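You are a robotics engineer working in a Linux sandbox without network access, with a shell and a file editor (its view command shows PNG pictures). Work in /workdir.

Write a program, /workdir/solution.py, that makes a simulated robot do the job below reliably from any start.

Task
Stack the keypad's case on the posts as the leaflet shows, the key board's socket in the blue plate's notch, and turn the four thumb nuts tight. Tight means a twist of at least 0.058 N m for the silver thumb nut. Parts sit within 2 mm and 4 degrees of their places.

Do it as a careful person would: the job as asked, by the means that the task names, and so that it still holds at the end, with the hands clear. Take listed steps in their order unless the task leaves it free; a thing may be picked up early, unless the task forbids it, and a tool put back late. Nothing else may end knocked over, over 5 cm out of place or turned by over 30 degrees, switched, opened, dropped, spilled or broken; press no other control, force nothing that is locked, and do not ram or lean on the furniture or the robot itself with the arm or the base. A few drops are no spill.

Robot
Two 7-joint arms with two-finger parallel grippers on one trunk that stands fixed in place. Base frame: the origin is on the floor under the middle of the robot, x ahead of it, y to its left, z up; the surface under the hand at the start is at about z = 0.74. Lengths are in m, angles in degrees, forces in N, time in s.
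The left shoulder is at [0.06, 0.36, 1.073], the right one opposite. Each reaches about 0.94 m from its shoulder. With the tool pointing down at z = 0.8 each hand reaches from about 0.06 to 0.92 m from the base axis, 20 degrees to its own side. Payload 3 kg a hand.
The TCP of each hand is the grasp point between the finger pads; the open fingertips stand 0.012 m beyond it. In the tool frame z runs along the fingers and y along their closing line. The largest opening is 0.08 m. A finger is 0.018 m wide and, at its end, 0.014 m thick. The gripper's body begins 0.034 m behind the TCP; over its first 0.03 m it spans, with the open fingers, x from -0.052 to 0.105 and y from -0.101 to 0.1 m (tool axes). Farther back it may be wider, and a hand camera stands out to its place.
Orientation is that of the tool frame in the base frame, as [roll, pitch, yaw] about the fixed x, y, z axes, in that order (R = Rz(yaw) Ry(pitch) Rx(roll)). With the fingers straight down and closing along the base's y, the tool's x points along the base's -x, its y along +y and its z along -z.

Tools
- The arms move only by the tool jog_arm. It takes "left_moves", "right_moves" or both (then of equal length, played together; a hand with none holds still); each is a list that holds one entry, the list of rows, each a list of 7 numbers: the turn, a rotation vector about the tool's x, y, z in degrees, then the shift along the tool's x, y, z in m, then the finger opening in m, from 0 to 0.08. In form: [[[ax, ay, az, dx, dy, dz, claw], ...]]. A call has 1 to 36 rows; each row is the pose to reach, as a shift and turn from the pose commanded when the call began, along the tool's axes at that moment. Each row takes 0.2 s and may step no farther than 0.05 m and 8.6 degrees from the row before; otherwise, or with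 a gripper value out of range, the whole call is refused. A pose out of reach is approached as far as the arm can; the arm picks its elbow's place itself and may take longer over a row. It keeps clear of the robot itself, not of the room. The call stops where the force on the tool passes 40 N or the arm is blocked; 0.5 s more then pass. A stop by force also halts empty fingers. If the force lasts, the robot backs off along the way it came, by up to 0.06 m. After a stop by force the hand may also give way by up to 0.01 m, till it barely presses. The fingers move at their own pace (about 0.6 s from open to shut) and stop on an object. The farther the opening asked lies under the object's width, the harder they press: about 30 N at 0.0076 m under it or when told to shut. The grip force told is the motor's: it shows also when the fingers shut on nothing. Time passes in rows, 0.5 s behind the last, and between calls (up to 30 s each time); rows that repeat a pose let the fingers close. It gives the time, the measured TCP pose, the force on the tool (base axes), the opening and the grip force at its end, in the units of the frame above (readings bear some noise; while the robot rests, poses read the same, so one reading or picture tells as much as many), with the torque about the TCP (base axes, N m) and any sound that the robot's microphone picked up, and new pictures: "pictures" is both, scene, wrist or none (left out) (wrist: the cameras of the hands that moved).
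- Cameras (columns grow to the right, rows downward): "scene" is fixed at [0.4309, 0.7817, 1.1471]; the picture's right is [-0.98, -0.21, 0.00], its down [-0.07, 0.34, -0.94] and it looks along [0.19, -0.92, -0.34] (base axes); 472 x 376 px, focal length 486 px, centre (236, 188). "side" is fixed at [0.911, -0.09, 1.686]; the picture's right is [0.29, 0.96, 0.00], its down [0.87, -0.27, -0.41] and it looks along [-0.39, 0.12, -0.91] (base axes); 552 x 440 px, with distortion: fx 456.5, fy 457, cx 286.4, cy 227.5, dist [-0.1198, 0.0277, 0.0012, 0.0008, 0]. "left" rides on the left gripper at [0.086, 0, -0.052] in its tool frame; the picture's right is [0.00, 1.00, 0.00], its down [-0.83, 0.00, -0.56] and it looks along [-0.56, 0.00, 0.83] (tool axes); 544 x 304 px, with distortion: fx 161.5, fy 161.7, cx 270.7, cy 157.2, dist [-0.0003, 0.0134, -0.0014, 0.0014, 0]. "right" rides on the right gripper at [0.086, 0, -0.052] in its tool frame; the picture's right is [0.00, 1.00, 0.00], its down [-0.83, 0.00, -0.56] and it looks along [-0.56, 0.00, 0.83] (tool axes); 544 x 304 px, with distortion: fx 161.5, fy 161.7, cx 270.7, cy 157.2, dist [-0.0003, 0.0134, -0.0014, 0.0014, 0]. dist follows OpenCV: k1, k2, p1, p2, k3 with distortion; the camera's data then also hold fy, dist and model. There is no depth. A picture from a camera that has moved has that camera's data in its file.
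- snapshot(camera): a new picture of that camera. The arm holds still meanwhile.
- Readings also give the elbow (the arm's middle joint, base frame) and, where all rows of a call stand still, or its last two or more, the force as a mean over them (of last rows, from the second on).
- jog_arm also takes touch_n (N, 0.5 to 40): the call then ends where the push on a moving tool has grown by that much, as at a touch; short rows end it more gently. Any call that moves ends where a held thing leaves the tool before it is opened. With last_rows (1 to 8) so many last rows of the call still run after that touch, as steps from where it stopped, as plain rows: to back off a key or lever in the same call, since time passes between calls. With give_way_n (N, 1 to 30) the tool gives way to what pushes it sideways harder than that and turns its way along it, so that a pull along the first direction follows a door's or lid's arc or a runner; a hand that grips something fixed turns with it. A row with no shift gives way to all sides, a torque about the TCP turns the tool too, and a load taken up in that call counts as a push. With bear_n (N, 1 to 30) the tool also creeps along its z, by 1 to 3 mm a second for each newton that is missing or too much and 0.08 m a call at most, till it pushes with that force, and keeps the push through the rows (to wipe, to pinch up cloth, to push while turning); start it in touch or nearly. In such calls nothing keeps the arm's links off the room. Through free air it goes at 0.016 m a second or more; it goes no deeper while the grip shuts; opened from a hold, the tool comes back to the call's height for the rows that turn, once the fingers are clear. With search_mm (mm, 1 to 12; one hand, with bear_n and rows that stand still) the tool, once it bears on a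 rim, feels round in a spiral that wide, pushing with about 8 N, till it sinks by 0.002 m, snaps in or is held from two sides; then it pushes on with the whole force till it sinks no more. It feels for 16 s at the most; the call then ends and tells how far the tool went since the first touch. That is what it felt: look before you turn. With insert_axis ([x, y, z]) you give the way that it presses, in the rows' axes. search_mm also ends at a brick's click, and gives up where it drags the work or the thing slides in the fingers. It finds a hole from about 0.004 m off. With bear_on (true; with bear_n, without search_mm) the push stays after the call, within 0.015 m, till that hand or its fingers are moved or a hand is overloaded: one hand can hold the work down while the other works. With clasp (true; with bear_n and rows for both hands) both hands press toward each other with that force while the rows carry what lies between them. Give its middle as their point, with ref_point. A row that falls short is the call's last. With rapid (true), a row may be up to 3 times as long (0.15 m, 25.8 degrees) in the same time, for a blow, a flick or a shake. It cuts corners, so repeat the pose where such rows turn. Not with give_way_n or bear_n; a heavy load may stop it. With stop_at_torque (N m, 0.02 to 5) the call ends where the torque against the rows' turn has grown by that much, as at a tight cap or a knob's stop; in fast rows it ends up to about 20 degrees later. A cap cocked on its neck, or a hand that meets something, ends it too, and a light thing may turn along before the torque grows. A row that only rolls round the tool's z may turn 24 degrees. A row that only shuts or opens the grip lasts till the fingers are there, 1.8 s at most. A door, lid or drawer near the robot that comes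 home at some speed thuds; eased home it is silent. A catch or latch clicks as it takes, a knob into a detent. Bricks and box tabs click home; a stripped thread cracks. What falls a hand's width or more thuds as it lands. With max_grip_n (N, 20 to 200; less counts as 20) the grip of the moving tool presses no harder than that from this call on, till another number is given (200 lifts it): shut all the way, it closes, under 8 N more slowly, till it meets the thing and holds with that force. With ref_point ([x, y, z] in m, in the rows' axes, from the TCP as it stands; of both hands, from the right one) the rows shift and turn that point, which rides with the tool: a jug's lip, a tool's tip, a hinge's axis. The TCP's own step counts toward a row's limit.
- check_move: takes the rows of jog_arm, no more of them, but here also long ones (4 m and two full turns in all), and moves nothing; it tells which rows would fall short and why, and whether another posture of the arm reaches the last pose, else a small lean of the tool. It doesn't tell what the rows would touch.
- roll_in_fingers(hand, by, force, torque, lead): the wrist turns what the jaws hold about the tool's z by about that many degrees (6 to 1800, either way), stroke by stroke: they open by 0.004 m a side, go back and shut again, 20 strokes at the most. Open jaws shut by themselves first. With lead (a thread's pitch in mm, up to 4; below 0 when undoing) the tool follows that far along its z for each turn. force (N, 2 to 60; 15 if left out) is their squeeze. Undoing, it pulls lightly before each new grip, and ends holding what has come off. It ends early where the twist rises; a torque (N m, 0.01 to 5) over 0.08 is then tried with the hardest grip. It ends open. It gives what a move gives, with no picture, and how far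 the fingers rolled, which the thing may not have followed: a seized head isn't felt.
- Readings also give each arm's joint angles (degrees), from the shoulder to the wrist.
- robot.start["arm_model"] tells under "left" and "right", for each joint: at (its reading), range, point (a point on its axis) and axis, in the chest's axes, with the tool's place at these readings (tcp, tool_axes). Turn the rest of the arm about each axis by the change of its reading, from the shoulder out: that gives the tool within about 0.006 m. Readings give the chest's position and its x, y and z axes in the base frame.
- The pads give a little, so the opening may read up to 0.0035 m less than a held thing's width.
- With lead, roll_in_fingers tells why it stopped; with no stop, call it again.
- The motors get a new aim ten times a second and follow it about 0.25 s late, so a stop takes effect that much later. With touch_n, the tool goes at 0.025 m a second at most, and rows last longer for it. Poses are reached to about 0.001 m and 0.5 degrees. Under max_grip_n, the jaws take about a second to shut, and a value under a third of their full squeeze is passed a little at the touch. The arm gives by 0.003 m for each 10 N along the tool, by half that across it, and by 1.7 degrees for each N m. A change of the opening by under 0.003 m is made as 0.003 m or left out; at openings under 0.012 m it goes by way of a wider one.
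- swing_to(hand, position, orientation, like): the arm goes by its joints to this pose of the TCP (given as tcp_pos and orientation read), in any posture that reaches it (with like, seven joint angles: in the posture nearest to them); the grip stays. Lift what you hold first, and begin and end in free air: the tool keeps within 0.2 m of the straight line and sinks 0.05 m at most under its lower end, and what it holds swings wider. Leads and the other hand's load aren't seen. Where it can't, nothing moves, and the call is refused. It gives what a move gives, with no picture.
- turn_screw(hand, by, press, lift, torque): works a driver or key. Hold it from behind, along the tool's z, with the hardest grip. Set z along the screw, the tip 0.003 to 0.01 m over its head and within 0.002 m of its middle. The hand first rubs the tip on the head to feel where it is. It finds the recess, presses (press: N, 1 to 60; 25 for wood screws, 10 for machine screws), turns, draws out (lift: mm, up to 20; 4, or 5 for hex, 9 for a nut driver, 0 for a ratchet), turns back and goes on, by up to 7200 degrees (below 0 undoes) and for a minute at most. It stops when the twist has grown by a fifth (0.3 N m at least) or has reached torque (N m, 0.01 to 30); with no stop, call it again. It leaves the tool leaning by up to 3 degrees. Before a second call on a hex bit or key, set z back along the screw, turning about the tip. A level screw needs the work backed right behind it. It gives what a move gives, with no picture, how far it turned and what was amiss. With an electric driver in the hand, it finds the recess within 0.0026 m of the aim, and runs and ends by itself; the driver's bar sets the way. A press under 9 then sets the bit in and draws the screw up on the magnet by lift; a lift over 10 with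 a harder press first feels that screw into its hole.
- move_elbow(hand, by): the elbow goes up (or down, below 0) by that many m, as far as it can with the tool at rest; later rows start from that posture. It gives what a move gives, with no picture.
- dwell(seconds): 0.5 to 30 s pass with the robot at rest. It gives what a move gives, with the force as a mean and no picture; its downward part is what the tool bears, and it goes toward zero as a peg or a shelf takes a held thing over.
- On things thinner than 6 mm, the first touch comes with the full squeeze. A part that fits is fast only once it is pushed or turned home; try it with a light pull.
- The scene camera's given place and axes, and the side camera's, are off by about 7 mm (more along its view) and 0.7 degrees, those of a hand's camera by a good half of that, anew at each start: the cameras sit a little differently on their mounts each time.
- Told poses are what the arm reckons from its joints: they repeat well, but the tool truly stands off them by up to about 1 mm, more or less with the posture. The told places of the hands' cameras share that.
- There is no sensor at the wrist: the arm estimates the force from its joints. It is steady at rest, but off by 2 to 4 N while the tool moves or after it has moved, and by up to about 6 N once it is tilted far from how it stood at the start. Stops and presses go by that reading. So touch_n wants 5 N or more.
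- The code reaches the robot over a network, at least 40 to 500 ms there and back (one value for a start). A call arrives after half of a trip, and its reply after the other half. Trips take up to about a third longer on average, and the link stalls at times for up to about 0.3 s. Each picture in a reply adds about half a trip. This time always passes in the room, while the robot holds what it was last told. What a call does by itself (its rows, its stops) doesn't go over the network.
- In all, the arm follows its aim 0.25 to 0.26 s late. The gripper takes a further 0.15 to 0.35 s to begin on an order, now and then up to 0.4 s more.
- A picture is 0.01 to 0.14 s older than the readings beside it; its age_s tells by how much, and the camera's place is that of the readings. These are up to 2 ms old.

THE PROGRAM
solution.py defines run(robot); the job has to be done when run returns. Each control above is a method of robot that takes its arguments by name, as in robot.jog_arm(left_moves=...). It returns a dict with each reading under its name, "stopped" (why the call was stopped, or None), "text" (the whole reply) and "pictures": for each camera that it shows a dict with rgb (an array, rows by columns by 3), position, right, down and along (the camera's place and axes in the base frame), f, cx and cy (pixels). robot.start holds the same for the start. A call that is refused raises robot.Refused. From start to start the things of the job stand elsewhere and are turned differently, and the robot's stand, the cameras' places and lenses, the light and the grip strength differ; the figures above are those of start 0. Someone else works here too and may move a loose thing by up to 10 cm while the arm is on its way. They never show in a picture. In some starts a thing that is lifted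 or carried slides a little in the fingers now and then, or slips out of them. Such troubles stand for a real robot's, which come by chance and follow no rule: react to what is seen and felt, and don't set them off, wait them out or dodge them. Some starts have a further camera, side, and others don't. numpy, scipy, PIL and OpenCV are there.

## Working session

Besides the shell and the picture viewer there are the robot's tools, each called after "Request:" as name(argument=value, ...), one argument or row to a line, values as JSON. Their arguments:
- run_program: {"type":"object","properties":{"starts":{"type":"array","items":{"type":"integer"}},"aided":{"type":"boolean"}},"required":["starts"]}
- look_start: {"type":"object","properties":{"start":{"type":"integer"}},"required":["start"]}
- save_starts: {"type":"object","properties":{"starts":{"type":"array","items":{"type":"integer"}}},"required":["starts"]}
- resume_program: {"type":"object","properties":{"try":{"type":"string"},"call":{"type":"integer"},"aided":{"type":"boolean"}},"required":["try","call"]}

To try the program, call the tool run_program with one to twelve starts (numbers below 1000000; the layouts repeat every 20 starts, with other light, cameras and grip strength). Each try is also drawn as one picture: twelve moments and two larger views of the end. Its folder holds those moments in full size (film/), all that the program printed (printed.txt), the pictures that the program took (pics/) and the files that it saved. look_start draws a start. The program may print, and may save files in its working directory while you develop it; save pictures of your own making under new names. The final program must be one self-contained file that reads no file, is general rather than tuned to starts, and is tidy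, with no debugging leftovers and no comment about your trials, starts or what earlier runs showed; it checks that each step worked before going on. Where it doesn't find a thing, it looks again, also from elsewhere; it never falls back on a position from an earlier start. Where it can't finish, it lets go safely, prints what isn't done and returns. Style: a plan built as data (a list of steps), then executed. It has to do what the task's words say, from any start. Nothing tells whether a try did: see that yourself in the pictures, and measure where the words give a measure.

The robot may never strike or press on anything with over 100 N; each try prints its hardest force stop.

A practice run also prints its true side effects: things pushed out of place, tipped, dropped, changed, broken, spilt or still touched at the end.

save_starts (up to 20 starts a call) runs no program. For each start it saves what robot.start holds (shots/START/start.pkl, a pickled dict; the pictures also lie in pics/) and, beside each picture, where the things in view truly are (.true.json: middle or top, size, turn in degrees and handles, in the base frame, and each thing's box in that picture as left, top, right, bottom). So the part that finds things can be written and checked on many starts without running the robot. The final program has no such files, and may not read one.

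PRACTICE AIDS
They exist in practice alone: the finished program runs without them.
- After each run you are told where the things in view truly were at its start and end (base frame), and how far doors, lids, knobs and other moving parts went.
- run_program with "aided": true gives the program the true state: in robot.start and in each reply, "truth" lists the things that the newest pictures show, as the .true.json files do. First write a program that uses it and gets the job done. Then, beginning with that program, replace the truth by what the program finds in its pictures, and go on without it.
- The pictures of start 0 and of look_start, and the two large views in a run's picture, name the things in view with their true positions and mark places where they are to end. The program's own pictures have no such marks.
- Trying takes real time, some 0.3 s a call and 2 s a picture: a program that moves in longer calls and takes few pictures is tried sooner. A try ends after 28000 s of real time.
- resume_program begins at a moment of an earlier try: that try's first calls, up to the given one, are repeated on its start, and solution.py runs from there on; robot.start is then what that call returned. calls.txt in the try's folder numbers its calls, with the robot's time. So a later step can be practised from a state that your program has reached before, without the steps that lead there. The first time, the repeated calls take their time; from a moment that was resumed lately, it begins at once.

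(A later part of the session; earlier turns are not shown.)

```bash
cd /workdir; cat src/c_parts.py src/d_nuts.py
```

```text
# ---------------------------------------------------------------- the kit's flat parts (sizes in mm)

POSTS = [(20, 49), (20, -49), (-20, 49), (-20, -49)]
POST_TOP = 35 * MM
RAIL_TOP = 7 * MM
BOARD_THICKNESS = 10 * MM


class Flat:
    """A flat part. Its frame lies in the middle of its underside, x across it and y along it; stacked, x points back.
    paint turns a view into an image that is bright on the part. mark is the x of a dark spot that tells its two ways
    round apart. blocks are boxes that stand on it."""

    faintest = 7

    def __init__(self, name, size, paint, edges=(), blocks=(), mark=None, rim=True):
        self.name, self.size, self.paint, self.blocks, self.mark = name, np.array(size) * MM, paint, list(blocks), mark
        width, length, self.thickness = size[0], size[1], size[2] * MM
        self.edges = np.concatenate([polygon(rectangle(width, length), size[2], trim=width / 10)] * rim + list(edges))
        self.boxes = [box((-width / 2, width / 2), (-length / 2, length / 2), (0, size[2]))] + self.blocks

    def outline(self, eye):
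        """The top face's edges, and the height of the side face that shows under each."""
        return self.edges, self.thickness * (np.sum((eye - self.edges[:, 0]) * self.edges[:, 2], axis=1) > 0)


def plate(colour, hue, window, notch=False):
    holes = [circle(x, y, 3, 2.3, 6, -1) for x, y in POSTS]
    part = Flat(colour + " plate", (54, 112, 3), lambda view: tint(view, *hue),
                [polygon(rectangle(*window)[::-1], 3)] + holes, mark=21 if notch else None)
    if notch:
        part.edges = part.edges[(part.edges[:, 0, 0] < 0) | (abs(part.edges[:, 0, 1]) > 9 * MM)]
    return part


def nest_bars():
    edges = np.concatenate([polygon(rectangle(66, 98), 4), polygon(rectangle(40, 124), 4)])
    return edges[(abs(edges[:, 0, 0]) > 32.9 * MM) | (abs(edges[:, 0, 1]) > 61.9 * MM)]


NEST = Flat("nest", (66, 124, 4), lambda view: tint(view, 38, 22), [nest_bars()], rim=False)
BRASS = Flat("brass plate", (54, 112, 6), View.colours,
             [polygon(np.array([[-25, 0], [-15, 7], [-15, -7]]), 6, 1.5)], mark=-18.5,
             blocks=[box((x - 2, x + 2), (y - 2, y + 2), (6, 35)) for x, y in POSTS])
PURPLE = plate("purple", (278, 25), (29, 75))
FOAM = Flat("foam pad", (27, 73, 3), whiteness)
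BLUE = plate("blue", (222, 20), (29, 75), notch=True)
KEYS = [box((-6.8, 6.8), (-25.8, 25.8), (1.6, 12)), box((-9, 9), (-28, 28), (12, 24))]
KEY_BOARD = Flat("key board", (54, 112, 1.6), whiteness,
                 [circle(x, y, 1.6, 3.6, 10, -1) for x, y in POSTS] + [polygon(rectangle(14, 52)[::-1], 1.6)], KEYS, mark=19)
TEAL = plate("teal", (175, 20), (20.5, 58))
GREEN = plate("green", (120, 22), (20.5, 58))
YELLOW = plate("yellow", (55, 11), (20.5, 58))
ORANGE = plate("orange", (28, 11), (20.5, 58))
RED = plate("red", (2, 14), (20.5, 58))
PLATES = [PURPLE, BLUE, TEAL, GREEN, YELLOW, ORANGE, RED]


class Found:
    """A fitted pose, with the share of the shown outline on which the pictures have an edge."""

    def __init__(self, place, support, shown):
        self.place, self.support, self.shown = place, support, shown
        self.good = shown >= 30 and support >= 0.6
        self.merit = support * shown / (shown + 30)


def fit(shape, guess, views, solids=(), play=(8, 8, 8, 10, 10, 10), reaches=(10, 6, 4, 2, 2)):
    """Fits a shape near a guess; play says how far it may be off, in mm along and degrees about its own axes."""
    sightings = [Sighting(shape, view, solids) for view in views]
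    guesses = [inverse(view.camera) @ guess for view in views]
    spread = np.r_[np.array(play[:3]) * MM, np.radians(play[3:])]
    numbers, support, shown = align(sightings, lambda six: [local @ twist(six) for local in guesses], spread, reaches)
    return Found(guess @ twist(numbers), support, shown)


class Overhead:
    """A level grid of points round a middle, onto which pictures are laid."""

    def __init__(self, middle, reach, step):
        self.step = step
        xs, ys = (middle[i] + np.arange(-reach[i], reach[i], step) for i in (0, 1))
        self.points = np.stack(np.meshgrid(xs, ys, middle[2:3], indexing="ij"), -1)[:, :, 0]

    def lay(self, view, image, solids=()):
        """The image on the grid, and where the view shows the grid clear of the hand and the solids."""
        pixels = view.project(self.points)
        return sample(image, pixels), sample(view.uncovered(solids), pixels) > 0.99

    def peaks(self, score, apart, count):
        tops = np.argwhere((score == cv2.dilate(score, np.ones((int(2 * apart / self.step) | 1,) * 2))) & (score > 0))
        return sorted(map(tuple, tops), key=lambda cell: -score[cell])[:count]


def likely_places(shape, view, grid, allowed, count=2):
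    """Level poses, best first, at which the view has edges along all four sides of the shape."""
    image, shown = grid.lay(view, shape.paint(view))
    shown = cv2.erode(shown.astype(np.float32), np.ones((5, 5)))
    slopes = np.array(np.gradient(cv2.GaussianBlur(image, (0, 0), 1))) * shown
    radius = int(np.linalg.norm(shape.size[:2]) / 2 / grid.step) + 2
    yaws, scores = np.arange(-90, 90, 7.5), []
    for yaw in yaws:
        corners = rectangle(*shape.size[:2]) @ turn("z", yaw)[:2, :2].T / grid.step + radius
        score = 1.0
        for a, b in zip(corners, np.roll(corners, -1, axis=0)):
            fall = np.maximum(np.tensordot(unit(b - a)[::-1] * [-1, 1], slopes, 1), 0).astype(np.float32)
            side = cv2.line(np.zeros((2 * radius + 1,) * 2, np.float32), *(np.round(p[::-1]).astype(int) for p in (a, b)), 1)
            score = score * (cv2.filter2D(fall / (fall + 12), -1, side / side.sum()) + 0.08)
        scores.append(score)
    best = np.max(scores, axis=0) * allowed(grid.points)
    return [(best[cell], pose(grid.points[cell] - shape.thickness * UP) @ turn("z", yaws[np.argmax([s[cell] for s in scores])]))
            for cell in grid.peaks(best.astype(np.float32), 25 * MM, count)]


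def mark_evidence(shape, place, views, solids=()):
    """Above zero where the part's mark is seen as the pose has it, below zero where the part is turned half round."""
    evidence = 0.0
    solids = list(solids) + [(place, block) for block in shape.blocks]
    for view in views:
        image = shape.paint(view)
        image = image if image.ndim == 2 else image.max(axis=2)
        for side in (1, -1):
            spots = [[(side * shape.mark + dx, y + dy, shape.thickness / MM) for dx in (-1, 0, 1) for dy in (-1, 0, 1)]
                     for y in (0, -14, 14)]
            points = apply(place, np.array(spots) * MM)
            shown = view.shows(points.reshape(-1, 3), solids).reshape(3, -1).all(axis=1)
            if shown[0] and shown[1:].any():
                levels = sample(image, view.project(points)).mean(axis=1)
                evidence += side * np.clip((0.78 - levels[0] / (levels[1:][shown[1:]].mean() + 1)) / 0.2, -1, 1)
    return evidence


def fit_any(shape, guesses, views, solids=()):
    """The best fit from several guesses, which are tried until one is plainly right."""
    best = Found(None, 0.0, 0)
    for guess in guesses:
        found = fit(shape, guess, views, solids)
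        if 0.35 < found.support < 0.8:
            found = fit(shape, found.place, views, solids, reaches=(6, 4, 2, 2))
        best = max(best, found, key=lambda f: f.merit)
        if best.good and best.support > 0.8:
            break
    return best


def search_views(shape, views, grid, allowed, solids=()):
    """Looks for a part anywhere in the views, lying level, raised or leaning."""
    likely = [(score, place, view) for view in views for score, place in likely_places(shape, view, grid, allowed)]
    likely = [entry for entry in sorted(likely, key=lambda entry: -entry[0])[:4] if entry[0] > 0.2 ** 4]
    guesses = [place for _, place, _ in likely]
    for _, place, view in likely[:3]:
        sight = view.camera[:3, 3] - place[:3, 3]
        for height, lean in ((0, 12), (12, 0), (12, 25), (26, 0)):
            middle = moved(place, place[:3, 3] + sight / sight[2] * height * MM)
            guesses += [middle @ turn(axis, side * lean) for axis in "yx" for side in (1, -1)] if lean else [middle]
    return fit_any(shape, guesses, views, solids)


def calibrate(hand, views, places):
    """Finds the camera's true place on the hand from views all round plates that lie level at a known height."""
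    pairs = [(Sighting(part, view), index) for index, part in enumerate(places) for view in views]

    def arrange(numbers):
        from_tool = inverse(CAMERA_MOUNT @ twist(numbers[:6]))
        lying = [place @ twist([x, y, 0, 0, 0, yaw]) for place, (x, y, yaw) in zip(places.values(), numbers[6:].reshape(-1, 3))]
        return [from_tool @ inverse(sighting.view.tool) @ lying[index] for sighting, index in pairs]

    spread = [4 * MM] * 3 + [0.01] * 3 + [6 * MM, 6 * MM, 0.05] * len(places)
    numbers, support, shown = align([sighting for sighting, _ in pairs], arrange, spread, (14, 10, 6, 4, 3, 2, 2))
    if support < 0.72 or shown < 500:
        raise Trouble(f"the {hand.name} camera's pictures of the plates do not agree")
    hand.mount = CAMERA_MOUNT @ twist(numbers[:6])


# ---------------------------------------------------------------- the thumb nuts

class Nut:
    """A thumb nut. Its frame lies in the middle of its head, with z pointing away from the collar."""

    name = "thumb nut"
    RADIUS, COLLAR, BORE = 8 * MM, 4.5 * MM, 2 * MM
    TOP, FOOT = 4.3 * MM, -8.7 * MM
    TILTS = (0, 51, 90, 180)        # it can rest on its collar, leaning, on its side and on its head
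    boxes = [box((-7, 7), (-7, 7), (-4.3, 4.3)), box((-4, 4), (-4, 4), (-8.7, -4.3))]

    @classmethod
    def resting(cls, tilt, azimuth):
        """The pose of a nut that rests on a floor at the origin, its top leaning toward the azimuth."""
        up, out = np.cos(np.radians(tilt)), np.sin(np.radians(tilt))
        height = max(cls.TOP * abs(up) + cls.RADIUS * out, -cls.FOOT * up + cls.COLLAR * out)
        return shift(z=height) @ turn("z", azimuth) @ turn("y", tilt)

    @classmethod
    def outline(cls, eye):
        """The places and directions of the rims and flanks that show from the eye."""
        rims = [circle(0, 0, z / MM, radius / MM, count)[:, :2] for z, radius, count in
                ((cls.TOP, cls.RADIUS, 24), (-cls.TOP, cls.RADIUS, 16), (cls.FOOT, cls.COLLAR, 14))]
        across = unit(np.cross(UP, eye))
        flanks = [[side * radius * across + z * UP, UP] for side in (1, -1) for radius, z in
                  [(cls.RADIUS, z) for z in np.array([-3, -1, 1, 3]) * MM] + [(cls.COLLAR, z) for z in (-5.5 * MM, -7.5 * MM)]]
        edges = np.concatenate(rims + [flanks] * bool(np.hypot(*unit(eye)[:2]) > 0.4))
        way = edges[:, None, 0] + unit(eye) * np.array([0.5, 1.5, 3, 5, 8, 12])[:, None] * MM
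        bound = np.where(way[..., 2] > -cls.TOP, cls.RADIUS, cls.COLLAR) * (way[..., 2] < cls.TOP) * (way[..., 2] > cls.FOOT)
        return edges[np.all(np.hypot(way[..., 0], way[..., 1]) > bound - 0.03 * MM, axis=1)]


def grain(image):
    """For each pixel, how plainly an edge runs there, with twice the edge's angle, as two channels."""
    slopes = np.array(np.gradient(cv2.GaussianBlur(image, (0, 0), 0.7), axis=(0, 1)))
    rows, columns = np.sum(slopes ** 2, axis=-1)
    strength = rows + columns
    return np.dstack([columns - rows, 2 * np.sum(slopes[0] * slopes[1], axis=-1)]) / (
        0.5 * strength + 0.8 * cv2.GaussianBlur(strength, (0, 0), 2) + 6)[..., None]


class NutSight:
    """Rates poses of a nut against one view."""

    def __init__(self, view, solids=()):
        self.view, self.solids = view, list(solids)
        self.grain, self.grey = grain(view.colours()), view.colours().mean(axis=2)

    def rate(self, place, offsets):
        """For the pose moved by each offset: how well edges run along its outline, in its weakest direction too, and
        how dark its bore is. None if too little of it shows."""
        view = self.view
        eye = apply(inverse(place), view.camera[:3, 3])
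        edges = Nut.outline(eye)
        edges = edges[view.shows(apply(place, edges[:, 0]), self.solids)]
        if len(edges) < 15:
            return None
        pixels, ahead = (view.project(apply(place, edges[:, 0] + step)) for step in (0, edges[:, 1] * 0.1 * MM))
        moves = (view.project(place[:3, 3] + offsets) - view.project(place[:3, 3]))[:, None]
        x, y = unit(ahead - pixels).T
        agreement = np.sum(sample(self.grain, pixels + moves) * np.column_stack([y * y - x * x, -2 * x * y]), axis=2)
        weights = np.column_stack([x, y, (x + y) * 0.71, (x - y) * 0.71]) ** 6
        by_direction = agreement @ weights / (weights.sum(axis=0) + 1)
        score = (by_direction.mean(axis=1) + by_direction.min(axis=1)) / 2 * np.sqrt(len(edges) / 45)
        end, facing = Nut.TOP if eye[2] > 0 else Nut.FOOT, abs(unit(eye)[2])
        if facing > 0.3:
            inner, outer = (sample(self.grey, view.project(apply(place, circle(0, 0, end / MM, radius, 12)[:, 0])) + moves) for radius in (0.7, 3.6))
            contrast = 1 - inner.mean(axis=1) / (np.sort(outer, axis=1)[:, :2].mean(axis=1) + 1)
            score += 0.4 * facing * (np.clip(1.8 * contrast, -0.2, 1) - 0.25)
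        return score


def rate_nut(sights, place, reach, step):
    """The best score of the pose when it is moved about on its floor, and that pose."""
    steps = np.arange(-reach, reach + step / 2, step)
    offsets = np.array([(x, y, 0) for x in steps for y in steps])
    scores = [score for sight in sights if (score := sight.rate(place, offsets)) is not None]
    score = sum(scores, np.zeros(len(offsets))) / (len(scores) + 0.7)
    return score.max(), pose(offsets[score.argmax()]) @ place


def nut_near(sights, spot, reach=9 * MM):
    """The likeliest resting pose of a nut near a spot on its floor, with its score."""
    sights = [sight for sight in sights if sight.view.shows(spot[None] + 8 * MM * UP, sight.solids)[0]]
    if not sights:
        return 0.0, pose(spot)
    rated = [(*rate_nut(sights, pose(spot) @ Nut.resting(tilt, azimuth), reach, 1 * MM), tilt, azimuth)
             for tilt in Nut.TILTS for azimuth in (range(0, 360, 20) if tilt % 180 else [0])]
    refined = []
    for _, place, tilt, azimuth in sorted(rated, key=lambda entry: -entry[0])[:3]:
        for turned, lifted in product((0, -5, 5, -10, 10) if tilt % 180 else [0], (0, -0.7 * MM, 0.7 * MM)):
            start = pose([*place[:2, 3], spot[2] + lifted]) @ Nut.resting(tilt, azimuth + turned)
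            refined.append(rate_nut(sights, start, 1.5 * MM, 0.25 * MM))
    return max(refined, key=lambda entry: entry[0])


def round_spots(views, grid, allowed, solids, count):
    """The grid's points round which the views have most edges in a ring of a nut's size, best first."""
    radius = int(11 * MM / grid.step)
    rows, columns = np.mgrid[-radius:radius + 1, -radius:radius + 1] * grid.step
    squared = rows ** 2 + columns ** 2 + 1e-12
    ring = np.exp(-0.5 * ((np.sqrt(squared) - Nut.RADIUS) / (1.8 * MM)) ** 2)
    kernels = [(k * ring / squared / ring.sum()).astype(np.float32) for k in (columns ** 2 - rows ** 2, 2 * rows * columns)]
    total, weight = 0.0, 0.7
    for view in views:
        image, shown = grid.lay(view, view.colours(), solids)
        near = np.clip((0.2 / np.linalg.norm(grid.points - view.camera[:3, 3], axis=-1)) ** 3, 0, 1) * shown
        field = grain(image) * cv2.erode(shown.astype(np.float32), np.ones((3, 3)))[..., None]
        total = total + near * sum(cv2.filter2D(np.ascontiguousarray(field[..., i]), -1, kernels[i]) for i in (0, 1))
        weight = weight + near
    score = (total / weight * allowed(grid.points)).astype(np.float32)
    return [(score[cell], grid.points[cell]) for cell in grid.peaks(score, 11 * MM, count)]
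```

```bash
cd /workdir; cat src/e_hand.py src/f_bench.py src/g_grips.py
```

```text
# ---------------------------------------------------------------- one arm

class Hand:
    """An arm with its gripper and camera. aim is the pose last commanded, tool the one last measured."""

    def __init__(self, robot, name):
        self.robot, self.name, self.side = robot, name, 1 if name == "left" else -1
        start = robot.start
        self.shoulder = np.array(start["chest position"]) + np.array(start["arm_model"][name]["point"][1]) @ start["chest axes"]
        self.rest = tool_pose((0.42, 0.48 * self.side, 1.0), -90 * self.side)
        self.read(start)
        self.aim, self.claw, self.mount = self.tool, 0.08, CAMERA_MOUNT
        self.load = self.held = self.taken_from = None

    def read(self, reply):
        rotation = Rotation.from_euler("xyz", reply[self.name + "_orientation"], degrees=True).as_matrix()
        self.tool = pose(reply[self.name + "_tcp_pos"], rotation)
        self.width = reply[self.name + "_width"]
        self.wrist = reply[self.name + "_joint angles"][6]
        self.force = np.array(reply[self.name + "_contact_force"])
        return reply["stopped"]

    def middle_yaw(self, tool):
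        """The yaw at which the wrist is in the middle of its range."""
        return heading(tool[:3, 3] - self.shoulder) - 57 * self.side

    def strain(self, tool):
        """Zero for a pose in easy reach, growing toward the limits of arm and wrist, infinite beyond them."""
        axis = tool[:3, 2]
        to_shoulder = self.shoulder - tool[:3, 3] + 0.207 * axis
        stretch = np.hypot(np.linalg.norm(np.cross(to_shoulder, axis)) - 0.088, to_shoulder @ axis)
        winding = abs(wrap(yaw_and_lean(tool)[0] - self.middle_yaw(tool)))
        if not 0.2 < stretch < 0.709 or winding > 138:
            return np.inf
        return max(0, stretch - 0.66) / 0.015 + max(0, winding - 90) / 20 + stretch

    def line(self, start, goal, step):
        """Poses along a straight line; the hand turns the way that the wrist's range allows."""
        (yaw0, lean0), (yaw1, lean1) = yaw_and_lean(start), yaw_and_lean(goal)
        a, b = start[:3, 3], goal[:3, 3]
        yaw0, yaw1 = (self.middle_yaw(p) + wrap(yaw - self.middle_yaw(p)) for p, yaw in ((start, yaw0), (goal, yaw1)))
        count = int(max(np.linalg.norm(b - a) / step, (abs(yaw1 - yaw0) + np.linalg.norm(lean1 - lean0)) / 7.5)) + 1
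        return [twist(np.r_[a + t * (b - a), np.radians(lean0 + t * (lean1 - lean0))]) @ turn("z", yaw0 + t * (yaw1 - yaw0)) @ DOWN
                for t in np.arange(1, count + 1) / count]

    def play(self, poses, **options):
        """Runs the poses and tells why they were stopped, if they were."""
        for first in range(0, len(poses), 22):
            chunk = poses[first:first + 22]
            steps = [inverse(self.aim) @ p for p in chunk]
            rows = [[*map(float, rotation_vector(s)), *map(float, s[:3, 3]), float(self.claw)] for s in steps]
            stopped = self.read(self.robot.jog_arm(**{self.name + "_moves": [rows]}, **options))
            off = gap(chunk[-1], self.tool)[0]
            self.aim = between(chunk[-1], self.tool, 1 if stopped or off > 3 * MM else 0.7 if off > 1.2 * MM else 0.25)
            if stopped:
                return stopped
        return None

    def follow(self, poses):
        """A move through free air, which has to arrive."""
        stopped = self.play(poses + poses[-1:])
        distance, degrees = gap(poses[-1], self.tool)
        if stopped or distance > 5 * MM or degrees > 3:
            raise Trouble(f"the {self.name} hand did not arrive: {stopped or f'{distance / MM:.0f} mm and {degrees:.0f} degrees off'}")

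    def go(self, goal, step=0.03):
        self.follow(self.line(self.aim, goal, step))

    def feel(self, goal, force=9, step=4 * MM):
        """Moves slowly, ending at a touch; tells how far from the goal the hand has ended."""
        self.play(self.line(self.aim, goal, step), touch_n=force)
        return gap(goal, self.tool)[0]

    def grip(self, opening):
        """Sets the fingers and waits for them; tells the opening reached."""
        self.claw = float(np.clip(opening, 0, 0.08))
        self.play([self.aim] * 4)
        return self.width

    def holds(self):
        return self.width > max(self.claw, 2 * MM) + 0.4 * MM

    def look(self):
        return View(self.robot.snapshot(camera=self.name)["pictures"][self.name], self)


# ---------------------------------------------------------------- what stands on the table

# The rails, pegs and nest bars that are built onto the kit's board, in mm from its middle.
PLATE_RESTS = [(x, y) for x in (-84, 0, 84) for y in (-231, 231)] + [(84, -89), (84, 89)]
PAD_REST = (-84, 104)
FIXTURES = ([box((x - 14, x + 14), (y + end - 3.5, y + end + 3.5), (0, 7)) for x, y in PLATE_RESTS for end in (-44, 44)]
            + [box((-93.5, -74.5), (PAD_REST[1] + end - 3.5, PAD_REST[1] + end + 3.5), (0, 7)) for end in (-23, 23)]
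            + [box((-86, -82), (y - 2, y + 2), (0, 8)) for y in (16, -32, -80, -128)]
            + [box((side * 27.5, side * 33), (-49, 49), (0, 4)) for side in (1, -1)]
            + [box((-20, 20), (side * 56.5, side * 62), (0, 4)) for side in (1, -1)])


class Bench:
    """The kit as last seen. frame lies in the middle of the nest on the board's top, with x pointing back."""

    BOARD = box((-115, 115), (-290, 290), (-10, 0))
    FINGER_SPAN = box((-11, 11), (-64, 64), (-46, 12))
    WRIST = box((-60, 60), (-60, 60), (-330, -100))

    def __init__(self, frame):
        self.frame, self.places, self.nuts = frame, {}, []

    def forget_nut(self, point):
        self.nuts = [nut for nut in self.nuts if np.linalg.norm((nut[:3, 3] - point)[:2]) > 13 * MM]

    def on_board(self, points, margin=0.0):
        return np.all(abs(apply(inverse(self.frame), points)[..., :2]) < self.BOARD[1][:2] + margin, axis=-1)

    def in_range(self, points):
        """Where a loose thing of the kit can lie."""
        local = apply(inverse(self.frame), points)
        return (local[..., 0] > -0.28) & (local[..., 0] < 0.19) & (abs(local[..., 1]) < 0.40)

    def solids(self, without=None):
        """All (pose, box) pairs but those of one part or nut."""
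        return ([(self.frame, b) for b in FIXTURES]
                + [(place, b) for part, place in self.places.items() if part is not without for b in part.boxes]
                + [(nut, b) for nut in self.nuts if nut is not without for b in Nut.boxes])

    def obstacles(self, without=None):
        rim = apply(self.frame, polygon(rectangle(230, 580), 0, spacing=4)[:, 0])
        return np.concatenate([rim] + [apply(frame, box_points(*b)) for frame, b in self.solids(without)])

    def rests(self, part):
        """The poses on the board's rails in which the part could be laid down clear of everything else."""
        rests = [self.frame @ shift(x * MM, y * MM, RAIL_TOP) for x, y in ([PAD_REST] if part is FOAM else PLATE_RESTS)]
        obstacles = self.obstacles(part)
        return [rest for rest in rests if self.clearance(raised(rest, 2 * MM), part.boxes, obstacles) > 1 * MM]

    def bare_spots(self, nut):
        """The three points of open board nearest to a nut, on which it can be set down."""
        spots, obstacles = apply(self.frame, np.array(list(product((-45, 42), (-231, -140, 140, 231), [0]))) * MM), self.obstacles(nut)
        spots = [spot for spot in spots if np.linalg.norm(obstacles - spot, axis=1).min() > 25 * MM]
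        return sorted(spots, key=lambda spot: np.linalg.norm(spot - nut[:3, 3]))[:3]

    def clearance(self, frame, boxes, obstacles):
        """The least distance of boxes, which stand in a frame, from the table, the board and the obstacle points."""
        corners = apply(frame, np.concatenate([box_points(*b, spacing=0.03) for b in boxes]))
        least = np.min(corners[:, 2] - self.frame[2, 3] + BOARD_THICKNESS * ~self.on_board(corners, 1 * MM))
        near = np.all((obstacles > corners.min(axis=0) - 0.02) & (obstacles < corners.max(axis=0) + 0.02), axis=1)
        return min(least, np.min(box_distance(apply(inverse(frame), obstacles[near]), boxes), initial=0.02))

    def leaflet_gap(self, tool):
        """The hand's distance from the leaflet, taken to stand close behind the board."""
        face = self.frame @ shift(0.14, 0, -BOARD_THICKNESS) @ turn("y", 27)
        corners = np.concatenate([box_points(*b, spacing=1) for b in HAND_BOXES + [self.WRIST]])
        return -apply(inverse(face) @ tool, corners)[:, 0].max()

    def room(self, hand, tool, obstacles):
        """The clearance of a hand, at any opening of its fingers, and of what it carries."""
        room = min(self.clearance(tool, [self.FINGER_SPAN] + HAND_BOXES, obstacles), self.leaflet_gap(tool) + 8 * MM)
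        return min(room, self.clearance(tool @ hand.held, hand.load.boxes, obstacles)) if hand.load else room

    def lifted_clear(self, hand, tool, obstacles):
        """The pose, raised until the hand is clear."""
        for _ in range(25):
            if self.room(hand, tool, obstacles) > 11 * MM:
                break
            tool = raised(tool, 6 * MM)
        return tool

    def route(self, hand, goal):
        """From a clear pose across and down to the goal, straight if that is clear and else as low as is."""
        obstacles, step = self.obstacles(), 0.028 if hand.load else 0.04
        start, end = hand.aim, self.lifted_clear(hand, goal, obstacles)
        for height in np.arange(0, 0.25, 0.012) + min(start[2, 3], end[2, 3]):
            rise, fall = (raised(p, max(0.0, height - p[2, 3])) for p in (start, end))
            if all(self.room(hand, p, obstacles) > 9 * MM for p in hand.line(rise, fall, 0.012)):
                break
        poses = []
        for a, b in ((start, rise), (rise, fall), (fall, goal)):
            if max(gap(a, b)) > 1e-4:
                poses += poses[-1:] + hand.line(a, b, step)
        return poses or [goal]

    def viewpoint(self, hand, target, yaw, pitch, distance):
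        """A clear pose in reach, as near as can be to the one asked, with the fingers pointing at the target; or None."""
        obstacles = self.obstacles()
        changes = sorted(product((0, 20, -20, 45, -45, 90, -90), range(-50, 31, 10), (0, 0.02, 0.05, 0.08)),
                         key=lambda c: abs(c[0]) / 20 + abs(c[1]) / 10 + c[2] / 0.015)
        for turned, pitched, farther in changes:
            tool = tool_pose(target, yaw + turned, pitch + pitched) @ shift(z=-distance - farther)
            if hand.strain(tool) < 4.5 and self.room(hand, tool, obstacles) > 11 * MM:
                return tool
        return None


# ---------------------------------------------------------------- choosing grips

class Grip:
    """A way to hold a thing: pinch is the tool's pose in the thing's frame, width what lies between the fingers.
    Once it is chosen, it also names the hand and the goal: the pose in which the thing is to be let go."""

    def __init__(self, cost, pinch, width, squeeze=8 * MM):
        self.cost, self.pinch, self.width = cost, pinch, width
        self.wide, self.tight, self.loose = width + 11 * MM, width - squeeze, width + 6 * MM
        self.hand = self.goal = None

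    def reach_below(self, place):
        """How far the fingertips reach below the origin of the thing, when it stands in the given pose."""
        tips = np.array(list(product((-9 * MM, 9 * MM), (-self.loose / 2 - 14 * MM, self.loose / 2 + 14 * MM), [12 * MM])))
        return place[2, 3] - apply(place @ self.pinch, tips)[:, 2].min()

    def above(self, seat, part):
        """The pose in which a part is let go over its seat: the fingertips stay above the layers under and round it."""
        return raised(seat, max(self.reach_below(seat), 0) + (3.9 if part is FOAM else 0.8) * MM)


def flat_grips(part):
    """Plates and the pad are held across their width, the key board by its keys."""
    if part is KEY_BOARD:
        depths = [(-7, 0), (-9, 1), (-12, 3)]
        ways = [(yaw, 56, (0,), depths) for yaw in (0, 180)] + [(yaw, 18, (0, -6, 6), depths) for yaw in (90, -90)]
    elif part is FOAM:
        ways = [(yaw, 27, (0, -8, 8, -16, 16), [(1.8, 0), (-0.6, 3)]) for yaw in (90, -90)]
    else:
        slides = [slide for slide in range(-36, 37, 9) if abs(slide) > 15 or part is not BLUE]
        ways = [(yaw, 54, slides, [(3, 0), (1.5, 0.7), (-0.5, 3)]) for yaw in (90, -90)]
    for yaw, width, slides, depths in ways:
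        for slide, pitch, roll, (depth, cost) in product(slides, range(-40, 41, 8), (0, -3, 3), depths):
            height = 12 * np.cos(np.radians(pitch)) - depth - width / 2 * np.sin(np.radians(abs(roll)))
            pinch = tool_pose((0, slide * MM, height * MM), yaw, pitch) @ turn("x", roll)
            yield Grip(cost + abs(slide) / 12 + abs(pitch) / 7 + abs(roll) / 2, pinch, width * MM, (4 if part is FOAM else 8) * MM)


def nut_grips(place, pitches, pitch_cost):
    """A nut is held across its head with the very tips, so that they stay clear of what it rests on. One that has
    fallen over where there is no room for that is pinched from whichever side is free."""
    axis = place[:3, 2]
    fallen = abs(axis[2]) < 0.9
    flank = np.linspace(-Nut.TOP, Nut.TOP, 18)[:, None] * UP

    def pinch(yaw, pitch, aside, beyond):
        return inverse(place) @ tool_pose(place[:3, 3], yaw, pitch) @ shift(aside * MM, 0, (beyond - 12) * MM)

    for way in product(heading(axis) + np.array([0, 180]) if fallen else range(0, 360, 20), pitches, (0, -3, 3), (-0.5, 1.5)):
        held = apply(inverse(pinch(*way)), flank)
        share = np.mean((held[:, 2] < 12 * MM) & (abs(held[:, 0]) < 8 * MM))
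        if share > 0.36:
            yield Grip(pitch_cost * abs(way[1]) + abs(way[2]) / 3 + 3 * abs(share - 0.5), pinch(*way), 2 * Nut.RADIUS)
    for turned, aside, beyond in product(range(30, 360, 30) if fallen else (), (0, -4, 4), (4, 2)):
        yield Grip(30 - beyond + abs(aside) / 3 - abs(np.sin(np.radians(turned))), pinch(heading(axis) + turned, 0, aside, beyond), 15 * MM)


def righting_goals(grip, hand, spots, now):
    """Poses for setting a nut down nearer to upright: from its head onto its side, from there onto its collar.
    As a last resort it is just moved to another spot, where the hand may have more room."""
    options = []
    for pitch in range(-32, 49, 8):
        place = tool_pose((0, 0, 0), 0, pitch) @ inverse(grip.pinch)
        tilt = angle(place[:3, 2], UP)
        height = Nut.resting(tilt, 0)[2, 3]
        drop = max(0.3 * MM, grip.reach_below(place) + 1 * MM - height)
        as_it_was = abs(tilt - angle(now[:3, 2], UP)) < 20
        cost = tilt / 5 if tilt < 20 else 6 + abs(tilt - 90) / 8 if 75 < tilt < 112 else 20 if as_it_was else np.inf
        options.append((cost + drop / MM + abs(pitch) / 50, as_it_was, moved(place, (height + drop) * UP)))
    return [(cost + rank / 2, pose(spot) @ turn("z", yaw * hand.side) @ place)
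            for cost, as_it_was, place in sorted(options, key=lambda option: option[0])[:2] if cost < np.inf
            for rank, spot in enumerate(spots) if not as_it_was or np.linalg.norm(spot - now[:3, 3]) > 0.03
            for yaw in (-90, -120, -45)]


def choose_grip(bench, hands, grips, place, goals, without, luck=0.0):
    """The grip that is easiest and clearest both where the thing lies and at one of its goals; None if there is none.
    goals(grip, hand) lists costs and poses. Luck adds chance to the costs, so that another attempt takes another grip."""
    obstacles, chance = bench.obstacles(without), np.random.default_rng()

    def tightness(tool, openings, heights):
        room = min(bench.clearance(raised(tool, height), finger_boxes(opening) + HAND_BOXES, obstacles)
                   for opening in openings for height in heights)
        overlap = max(0.0, -bench.leaflet_gap(tool))
        return np.inf if room < 0.2 * MM or overlap > 25 * MM else (1.5 * max(0.0, 2.5 * MM - room) + 0.45 * overlap) / MM

    options = [(grip.cost + hand.strain(place @ grip.pinch) + luck * chance.random(), grip, hand) for grip in grips for hand in hands]
    best, least = None, np.inf
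    for cost, grip, hand in sorted(options, key=lambda option: option[0]):
        if cost >= least:
            break
        ends = sorted(((more + hand.strain(goal @ grip.pinch), goal) for more, goal in goals(grip, hand)), key=lambda end: end[0])
        if ends and cost + ends[0][0] < least:
            cost += tightness(place @ grip.pinch, (grip.wide, grip.width + 2 * MM), (0, 8 * MM))
        for more, goal in ends[:6]:
            if cost + more < least and (total := cost + more + tightness(goal @ grip.pinch, (grip.loose,), (0,))) < least:
                best, least = grip, total
                grip.hand, grip.goal = hand, goal
    return best
```

```bash
cd /workdir; cat src/h_job.py
```

```text
# ---------------------------------------------------------------- moving about, looking, picking up and letting go

TABLE = 0.74
LAYERS = {BRASS: 0.0, PURPLE: 6.0, FOAM: 6.0, BLUE: 9.1, KEY_BOARD: 12.2, TEAL: 13.9, GREEN: 17.0, YELLOW: 20.1, ORANGE: 23.2, RED: 26.3}
CASE_TOP = LAYERS[RED] * MM + RED.thickness


def level(place):
    return pose(place[:3, 3]) @ turn("z", heading(place[:3, 0]))


def facing(place, reference):
    """The pose or the same turned half round, whichever agrees with the reference."""
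    return place if place[:3, 0] @ reference[:3, 0] > 0 else place @ turn("z", 180)


def at_height(place, height):
    return moved(place, [*place[:2, 3], height])


class Worker:
    """Both hands, and what is known of the kit."""

    def __init__(self, robot):
        self.robot = robot
        self.hands = [Hand(robot, "left"), Hand(robot, "right")]
        self.bench = None
        self.stack = {}         # for each hand, the pose of the brass plate as that hand measures it
        self.hint = None        # where a thing was last seen or lost
        self.attempt = 0

    @property
    def luck(self):
        return min(4.0, 1.5 * max(0, self.attempt - 1))

    def nearest_hand(self, point):
        return min(self.hands, key=lambda hand: np.linalg.norm(point - hand.shoulder))

    def rise(self, hand):
        clear = self.bench.lifted_clear(hand, hand.aim, self.bench.obstacles())
        if gap(clear, hand.aim)[0] > 0:
            hand.go(clear, 0.02)

    def park(self, hand):
        if gap(hand.aim, hand.rest)[0] > 0.01:
            self.rise(hand)
            hand.follow(self.bench.route(hand, hand.rest))

    def travel(self, hand, goal, claw=None):
        for other in self.hands:
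            if other is not hand:
                self.park(other)
        self.rise(hand)
        hand.claw = hand.claw if claw is None else claw
        hand.follow(self.bench.route(hand, goal))

    def look_at(self, hand, target, yaw, pitch, distance):
        tool = self.bench.viewpoint(hand, target, yaw, pitch, distance)
        if tool is None:
            raise Trouble(f"the {hand.name} hand cannot get a view of {np.round(target, 3)}")
        self.travel(hand, tool, 0.08)
        return hand.look()

    def touch(self, hand, point, force=7, yaw=-90, opening=0.0):
        """Feels with the fingertips for a surface expected at a point; tells its height."""
        tool = self.bench.viewpoint(hand, point, yaw * hand.side, 0, 0.045)
        if tool is None:
            raise Trouble(f"the {hand.name} hand cannot reach {np.round(point, 3)}")
        tips = np.concatenate([box_points(*b, spacing=1) for b in finger_boxes(opening)])
        lowest = apply(moved(tool, (0, 0, 0)), tips)[:, 2].min() - 0.5 * MM
        contact = moved(tool, point - lowest * UP)
        if gap(hand.aim, contact)[0] > 0.012 or hand.claw != opening:
            self.travel(hand, raised(contact, 0.04), opening)
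            hand.go(raised(contact, 0.013), 0.01)
        hand.feel(raised(contact, -0.014), force, 2 * MM)
        height = hand.tool[2, 3] + lowest
        hand.go(at_height(contact, hand.tool[2, 3] + 6 * MM))
        return height

    def grid(self, height, step):
        return Overhead(apply(self.bench.frame, (-0.04, 0, height)), (0.26, 0.42), step)

    def survey_targets(self):
        """Points all over the kit, each with the hand that looks at it."""
        return [(hand, apply(self.bench.frame, (x, hand.side * y, 0))) for hand in self.hands
                for x, y in ((-0.1, 0.08), (-0.1, 0.23), (0.07, 0.23), (0.07, 0.08))]

    def pick(self, thing, grip, place):
        """From right above the thing: lowers the open fingers round it and shuts them."""
        hand, tool = grip.hand, place @ grip.pinch
        hand.go(raised(tool, 14 * MM))
        if hand.feel(tool, step=3 * MM) > 1.8 * MM:
            raise Trouble(f"the fingers met something on their way down round the {thing.name}")
        width = hand.grip(grip.tight)
        if not max(grip.tight + 0.5 * MM, grip.width - 4.5 * MM) < width < grip.width + 2 * MM:
            raise Trouble(f"the fingers closed to {width / MM:.1f} mm at the {thing.name}")
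        hand.load, hand.held, hand.taken_from = thing, inverse(hand.tool) @ place, place
        hand.held[1, 3] = inverse(grip.pinch)[1, 3]

    def carry(self, hand, place):
        self.travel(hand, place @ inverse(hand.held))
        if not hand.holds():
            raise Trouble(f"the {hand.load.name} has left the fingers")

    def release(self, hand, opening, rise=0.025):
        hand.grip(opening)
        hand.load = None
        hand.go(raised(hand.aim, rise), 0.015)

    def put_down(self, grip):
        self.carry(grip.hand, raised(grip.goal, 0.016))
        grip.hand.feel(grip.goal @ inverse(grip.hand.held), step=3 * MM)
        self.hint = grip.goal[:3, 3]
        self.release(grip.hand, grip.loose)

    def put_back(self, hand):
        """Sets down what the hand still holds, where it came from if that can be reached."""
        try:
            hand.go(raised(hand.aim, 0.012), 0.01)
            self.carry(hand, raised(hand.taken_from, 0.02))
        except (Trouble, self.robot.Refused) as trouble:
            print(f"While putting the {hand.load.name} back: {trouble}")
        if hand.holds():
            hand.feel(raised(hand.aim, hand.taken_from[2, 3] - (hand.tool @ hand.held)[2, 3] - 1 * MM), step=3 * MM)

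    def recover(self):
        """Puts down what is still held, lets go and lifts the hands clear."""
        for hand in self.hands:
            if hand.load:
                hand.grip(hand.claw)
                if hand.holds():
                    self.put_back(hand)
                self.hint, hand.load = (hand.tool @ hand.held)[:3, 3], None
            if hand.holds():
                hand.grip(hand.width + 6 * MM)
            if hand.aim[2, 3] < TABLE + 0.09:
                hand.play(hand.line(hand.aim, at_height(hand.aim, TABLE + 0.09), 0.015))

    def clear_hands(self):
        for hand in self.hands:
            self.park(hand)


# ---------------------------------------------------------------- getting ready, and stacking the case

class Stacker(Worker):

    def hiders(self, part):
        return [(place, b) for other, place in self.bench.places.items() if other is not part for b in other.boxes]

    def recognise(self, part, views, guesses=()):
        """The part's pose in the views, or None; it is sought near the guesses first and then everywhere."""
        hiders = self.hiders(part)
        found = fit_any(part, guesses, views, hiders)
        if not found.good:
            found = search_views(part, views, self.grid(0.009, 3 * MM), self.bench.in_range, hiders)
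        place = found.place
        if not found.good or place[2, 2] < 0.5 or not -0.014 < place[2, 3] - self.bench.frame[2, 3] < 0.05:
            return None
        return facing(place, guesses[0] if guesses else self.bench.frame)

    def locate(self, part):
        """Where a part lies. If that is not known, looks where it was lost and then all over the kit."""
        targets = self.survey_targets()
        if self.hint is not None:
            lost = np.r_[self.hint[:2], self.bench.frame[2, 3]]
            targets = [(self.nearest_hand(lost), lost)] + sorted(targets, key=lambda target: np.linalg.norm(target[1] - lost))
        for hand, target in targets:
            if part in self.bench.places:
                break
            views = [self.look_at(hand, target, (yaw + 25 * self.attempt % 50) * hand.side, 10, 0.13) for yaw in (-15, -105)]
            place = self.recognise(part, views)
            if place is not None:
                self.bench.places[part] = place
        if part not in self.bench.places:
            raise Trouble(f"the {part.name} is not to be seen")
        return self.bench.places[part]

    def find_kit(self):
        """Finds the plates from high above, and the nest among them."""
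        views = []
        for hand in self.hands:
            hand.go(tool_pose((0.5 + 0.04 * (self.attempt % 4), (0.19 + 0.03 * (self.attempt % 3)) * hand.side, 1.02)), 0.04)
            views.append(hand.look())
        grid = Overhead(np.array([0.62, 0, TABLE + 0.02]), (0.32, 0.48), 3 * MM)

        def best(shape, allowed):
            fits = [(score, fit(shape, place, [view], play=(8, 8, 1, 1, 1, 8), reaches=(4, 3, 2)))
                    for view in views for score, place in likely_places(shape, view, grid, allowed)]
            fits = [(score ** 0.25 * found.merit, found.place) for score, found in fits if found.good]
            return max(fits, key=lambda entry: entry[0])[1] if fits else None

        places = {part: place for part in PLATES if (place := best(part, lambda points: 1)) is not None}
        if len(places) < 5:
            raise Trouble("the plates are not to be seen")

        def among_plates(points):
            distances = np.array([np.linalg.norm(points - place[:3, 3], axis=-1) for place in places.values()])
            return (distances.min(axis=0) > 0.06) & (np.sum(distances < 0.29, axis=0) >= len(places) - 1)

        nest = best(NEST, among_plates)
        if nest is None:
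            raise Trouble("the nest is not to be seen")
        self.bench = Bench(at_height(level(facing(nest, np.eye(4))), TABLE + BOARD_THICKNESS))
        self.bench.places = {**places, BRASS: self.bench.frame}

    def prepare(self, side):
        """Feels the kit's height, calibrates the hand's camera on the plates nearest to it and measures the nest."""
        hand, bench = self.hands[side], self.bench
        middle = apply(bench.frame, (0, 0.015 * hand.side, BRASS.thickness))
        height = np.median([self.touch(hand, middle) for _ in range(3)]) - BRASS.thickness
        if abs(height - bench.frame[2, 3]) > 0.01:
            raise Trouble("the brass plate is not felt where it was seen")
        bench.frame = raised(bench.frame, (height - bench.frame[2, 3]) / (1 + side))
        plates = sorted((part for part in PLATES if part in bench.places), key=lambda part: np.linalg.norm(bench.places[part][:3, 3] - hand.shoulder))
        near = plates[self.attempt % 2:][:2]
        target = np.mean([bench.places[part][:3, 3] for part in near], axis=0)
        views = [self.look_at(hand, target, (yaw - 7 * self.attempt) * hand.side, pitch, distance)
                 for yaw, pitch, distance in ((55, 0, 0.07), (-15, 0, 0.07), (-90, 20, 0.1), (-90, 0, 0.05), (-175, 0, 0.07))]
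        calibrate(hand, views, {part: at_height(level(bench.places[part]), height + RAIL_TOP) for part in near})
        views = [self.look_at(hand, bench.frame[:3, 3], yaw * hand.side, 0, 0.08) for yaw in (-20, -90)]
        nest = fit(NEST, bench.frame, views, play=(8, 8, 0.5, 0.3, 0.3, 3))
        if not nest.good:
            raise Trouble("the nest is not to be seen from close by")
        bench.frame = at_height(level(nest.place), bench.frame[2, 3])
        bench.places[BRASS] = self.stack[hand] = at_height(bench.frame, height)

    def survey(self):
        views = [self.look_at(hand, target, 0, 20, 0.13) for hand, target in self.survey_targets()]
        for part in PLATES + [KEY_BOARD, FOAM]:
            guesses = [self.bench.places.pop(part)] if part in self.bench.places else []
            place = self.recognise(part, views, guesses)
            if place is not None:
                self.bench.places[part] = place
        self.bench.nuts = [place for score, place in self.spot_nuts(views, 6) if score > 0.35]

    def spot_nuts(self, views, count):
        """The likeliest poses of loose nuts in the views, on the table, the board or the case, each with its score."""
        bench = self.bench
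        floors = [(-BOARD_THICKNESS, lambda points: bench.in_range(points) & ~bench.on_board(points, -3 * MM), bench.solids()),
                  (0.0, lambda points: bench.on_board(points, 3 * MM), bench.solids())]
        if RED in bench.places and bench.places[RED][2, 3] > bench.frame[2, 3] + CASE_TOP / 2:
            above = [(frame, b) for frame, b in bench.solids() if apply(frame, b[0] + b[1])[2] > bench.frame[2, 3] + CASE_TOP + 3 * MM]
            floors.append((CASE_TOP, lambda points: box_distance(apply(inverse(bench.frame), points.reshape(-1, 3)), [box((-25, 25), (-54, 54), (0, 60))])
                           .reshape(points.shape[:2]) < 0, above))
        spots = [(score, point - 10 * MM * UP) for height, allowed, solids in floors
                 for score, point in round_spots(views, self.grid(height + 10 * MM, 1 * MM), allowed, solids, count)]
        sights = [NutSight(view, bench.solids()) for view in views]
        rated = [(score, *nut_near(sights, spot, 6 * MM)) for score, spot in sorted(spots, key=lambda entry: -entry[0])[:count]]
        nuts = []
        for _, score, place in sorted(rated, key=lambda entry: -entry[0] - entry[1]):
            if all(gap(place, other)[0] > 13 * MM for _, other in nuts):
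                nuts.append((score, place))
        return nuts

    def seat(self, part, hand):
        return self.stack[hand] @ shift(z=LAYERS[part] * MM)

    def misfit(self, part, place, hand):
        """How far a part is from its seat: aside in m, turned in degrees, and the heights of its two ends in m."""
        local = facing(inverse(self.seat(part, hand)) @ place, np.eye(4))
        heights = apply(local, np.c_[rectangle(*part.size[:2]), np.zeros(4)])[:, 2]
        return np.linalg.norm(local[:2, 3]), abs(heading(local[:3, 0])), {1: heights[:2].max(), -1: heights[2:].max()}

    def plan_grip(self, part, place, hands):
        """A grip that takes the part to its seat or, failing that, to free rails where it can be taken anew."""
        ways, rests = [np.eye(4), turn("z", 180)], self.bench.rests(part)

        def to_seat(grip, hand):
            return [(0, grip.above(self.seat(part, hand) @ way, part)) for way in ways[:1 if part.mark else 2]]

        def to_rails(grip, hand):
            return [(10 * gap(rest, place)[0] + 3 * (rest[0, 3] > self.bench.frame[0, 3] + 0.05), raised(rest @ way, 1.5 * MM))
                    for rest in rests for way in ways]

        for goals in (to_seat, to_rails):
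            grip = choose_grip(self.bench, hands, flat_grips(part), place, goals, part, self.luck)
            if grip:
                return grip
        raise Trouble(f"there is no clear grip on the {part.name}")

    def right_way_round(self, hand, part, place, views):
        """Reads the part's mark, looking from more sides until it is plain."""
        yaws = sorted(heading(place[:3, 0]) + np.array([90, -90, 0, 180]), key=lambda yaw: abs(wrap(yaw - hand.middle_yaw(place))))
        evidence = mark_evidence(part, place, views, self.hiders(part))
        for yaw in yaws:
            if abs(evidence) >= 1.9:
                break
            evidence += mark_evidence(part, place, [self.look_at(hand, place[:3, 3], yaw, 20, 0.08)], self.hiders(part))
        if abs(evidence) < 0.9:
            raise Trouble(f"cannot tell which way round the {part.name} lies")
        return place if evidence > 0 else place @ turn("z", 180)

    def right_way_on(self, hand, part, place):
        return not part.mark or self.right_way_round(hand, part, place, [])[:3, 0] @ self.bench.frame[:3, 0] > 0

    def fetch(self, part):
        """Looks closely at a part, picks it up and tells the grip."""
        place = self.locate(part)
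        self.hint = place[:3, 3]
        try:
            hand = self.plan_grip(part, place, self.hands).hand
        except Trouble:
            hand = self.nearest_hand(place[:3, 3])
        yaw = min(heading(place[:3, 0]) + np.array([90, -90]), key=lambda yaw: abs(wrap(yaw - hand.middle_yaw(place))))
        views = [self.look_at(hand, place[:3, 3], yaw + turned, pitch, 0.07) for turned, pitch in ((60 * hand.side, 0), (0, 10))]
        place = self.recognise(part, views, [self.bench.places.pop(part)])
        if place is None:
            raise Trouble(f"the {part.name} is no longer where it was")
        self.bench.places[part] = place
        if part.mark:
            place = self.bench.places[part] = self.right_way_round(hand, part, place, views)
        grip = self.plan_grip(part, place, [hand])
        self.travel(hand, raised(place @ grip.pinch, 0.035), grip.wide)
        views.append(hand.look())
        del self.bench.places[part]
        last, joint = (fit(part, place, some, self.hiders(part), play=(2, 2, 0.5, 0.5, 0.5, 2), reaches=(5, 3, 2)) for some in (views[-1:], views))
        if not last.good or gap(last.place, place)[0] > 3 * MM:
            raise Trouble(f"the {part.name} has moved")
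        self.pick(part, grip, joint.place)
        on_posts = np.linalg.norm((place - self.bench.frame)[:2, 3]) < 0.07
        hand.go(pose(place[:3, 2] * (0.03 if on_posts else 0.01)) @ hand.aim, 0.008)
        return grip

    def see_load(self, hand, play):
        """Measures how the part sits in the fingers. The pad is too plain to be sure of, and is squared up later."""
        view, part = hand.look(), hand.load
        found = fit(part, view.tool @ hand.held, [view], play=play, reaches=(6, 4, 2, 2))
        if part is not FOAM and found.support < 0.7:
            guesses = [view.tool @ shift(x) @ turn("y", pivot) @ hand.held for x in (0, 8 * MM, -8 * MM) for pivot in (0, 12, -12)]
            found = max(found, fit_any(part, guesses, [view]), key=lambda f: f.merit)
        if found.good:
            hand.held = inverse(view.tool) @ found.place
        elif part is not FOAM:
            raise Trouble(f"the {part.name} is not seen in the fingers")

    def lower_onto_posts(self, grip):
        hand, part = grip.hand, grip.hand.load
        seat = facing(self.seat(part, hand), grip.goal)
        over = raised(seat, 5 * MM if part is FOAM else POST_TOP - LAYERS[part] * MM)
        self.carry(hand, raised(over, 0.018))
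        for x, y in ((0, 0), (0, 1.3), (0, -1.3), (1.3, 0), (-1.3, 0), (0, 2.6), (0, -2.6), (1.3, 1.3), (-1.3, -1.3), (1.3, -1.3), (-1.3, 1.3)):
            self.see_load(hand, (2, 2, 1, 2, 2, 2))
            aside = shift(x * MM, y * MM)
            hand.go(raised(over, 5 * MM) @ aside @ inverse(hand.held), 0.01)
            grip.pinch = inverse(hand.held)
            short = hand.feel(grip.above(seat, part) @ aside @ grip.pinch, step=3 * MM)
            if not hand.holds():
                raise Trouble(f"the {part.name} has left the fingers")
            if short < 2 * MM or (hand.tool @ hand.held)[2, 3] < over[2, 3] - 6 * MM:
                self.hint = seat[:3, 3]
                return self.release(hand, grip.loose)
            hand.go(raised(over, 7 * MM) @ grip.pinch, 0.01)
        raise Trouble(f"the {part.name} does not go onto the posts")

    def square_pad(self, hand, place):
        """Gathers the pad into the window, along and then across, with the fingertips just above the plate."""
        seat = self.seat(FOAM, hand)
        for yaw, size, start in ((0, FOAM.size[1], moved(seat, [*place[:2, 3], seat[2, 3]])), (90, FOAM.size[0], seat)):
            pinch = min((tool_pose((0, 0, 16 * MM), yaw + way) for way in (0, 180)), key=lambda pinch: hand.strain(seat @ pinch))
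            self.travel(hand, raised(start @ pinch, 0.035), min(0.08, size + 0.026))
            hand.go(raised(start @ pinch, 0.012))
            if hand.feel(start @ pinch, step=3 * MM) < 2 * MM:
                hand.play(hand.line(hand.aim, seat @ pinch, 3 * MM), touch_n=9)
                hand.grip(size)
            self.release(hand, hand.claw + 5 * MM)

    def pad_seated(self, hand, place):
        """Tells whether the pad lies flat in its window; if not, squares it up."""
        seat = self.bench.places[FOAM] = self.seat(FOAM, hand)
        top = apply(seat, FOAM.thickness * UP)
        if self.misfit(FOAM, place, hand)[0] < 2.5 * MM and self.touch(hand, top, yaw=0, opening=0.04) < top[2] + 1.4 * MM:
            return True
        self.square_pad(hand, place)
        return False

    def plate_seated(self, hand, part, place, views):
        """Tells whether a plate on the posts has come right down. Where the pictures leave a doubt, both its ends are
        felt, which also presses down a plate that hangs. A seated plate shows where the posts stand."""
        seat, heights = self.seat(part, hand), self.misfit(part, place, hand)[2]
        doubt = max(map(abs, heights.values()))
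        if doubt > 1.8 * MM:
            felt = [self.touch(hand, apply(place, (0, end * 0.043, part.thickness)), 12) for end in sorted(heights, key=heights.get)[::-1]]
            if doubt > 5 * MM or max(abs(height - seat[2, 3] - part.thickness) for height in felt) > 1.2 * MM:
                return False
        flat = fit(part, at_height(level(place), seat[2, 3]), views, self.hiders(part), play=(2, 2, 0.4, 0.3, 0.3, 2), reaches=(4, 3, 2, 2))
        self.stack[hand] = at_height(level(flat.place), self.stack[hand][2, 3])
        self.bench.places[part] = self.seat(part, hand)
        return True

    def near_seat(self, hand, part, place):
        aside, turned, _ = self.misfit(part, place, hand)
        return aside < 0.025 and turned < 25 if part is FOAM else aside < 3.5 * MM and turned < 4

    def settle(self, hand, part, yaws=(-90, -20)):
        """Looks at a part that has been put on the stack and helps it home; tells whether it lies in its place."""
        seat = self.seat(part, hand)
        for _ in range(3):
            views = [self.look_at(hand, seat[:3, 3], yaw * hand.side, 0, 0.06) for yaw in yaws]
            self.bench.places.pop(part, None)
            place = self.recognise(part, views, [raised(seat, height * MM) for height in (0, 9, 18, 27)])
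            if place is None:
                raise Trouble(f"the {part.name} is not seen on the posts")
            self.bench.places[part] = place
            if not self.near_seat(hand, part, place):
                return False
            if self.pad_seated(hand, place) if part is FOAM else self.plate_seated(hand, part, place, views):
                return True
        return False

    def stack_part(self, part):
        place = self.locate(part)
        hand = self.nearest_hand(place[:3, 3])
        if self.near_seat(hand, part, place) and self.right_way_on(hand, part, place) and self.settle(hand, part):
            return
        for _ in range(3):
            grip = self.fetch(part)
            if gap(grip.goal, self.seat(part, grip.hand))[0] < 0.03:
                self.lower_onto_posts(grip)
                if self.settle(grip.hand, part):
                    return
            else:
                self.put_down(grip)
                self.bench.places[part] = raised(grip.goal, -1.5 * MM)
        raise Trouble(f"the {part.name} does not come to lie in its place")
```

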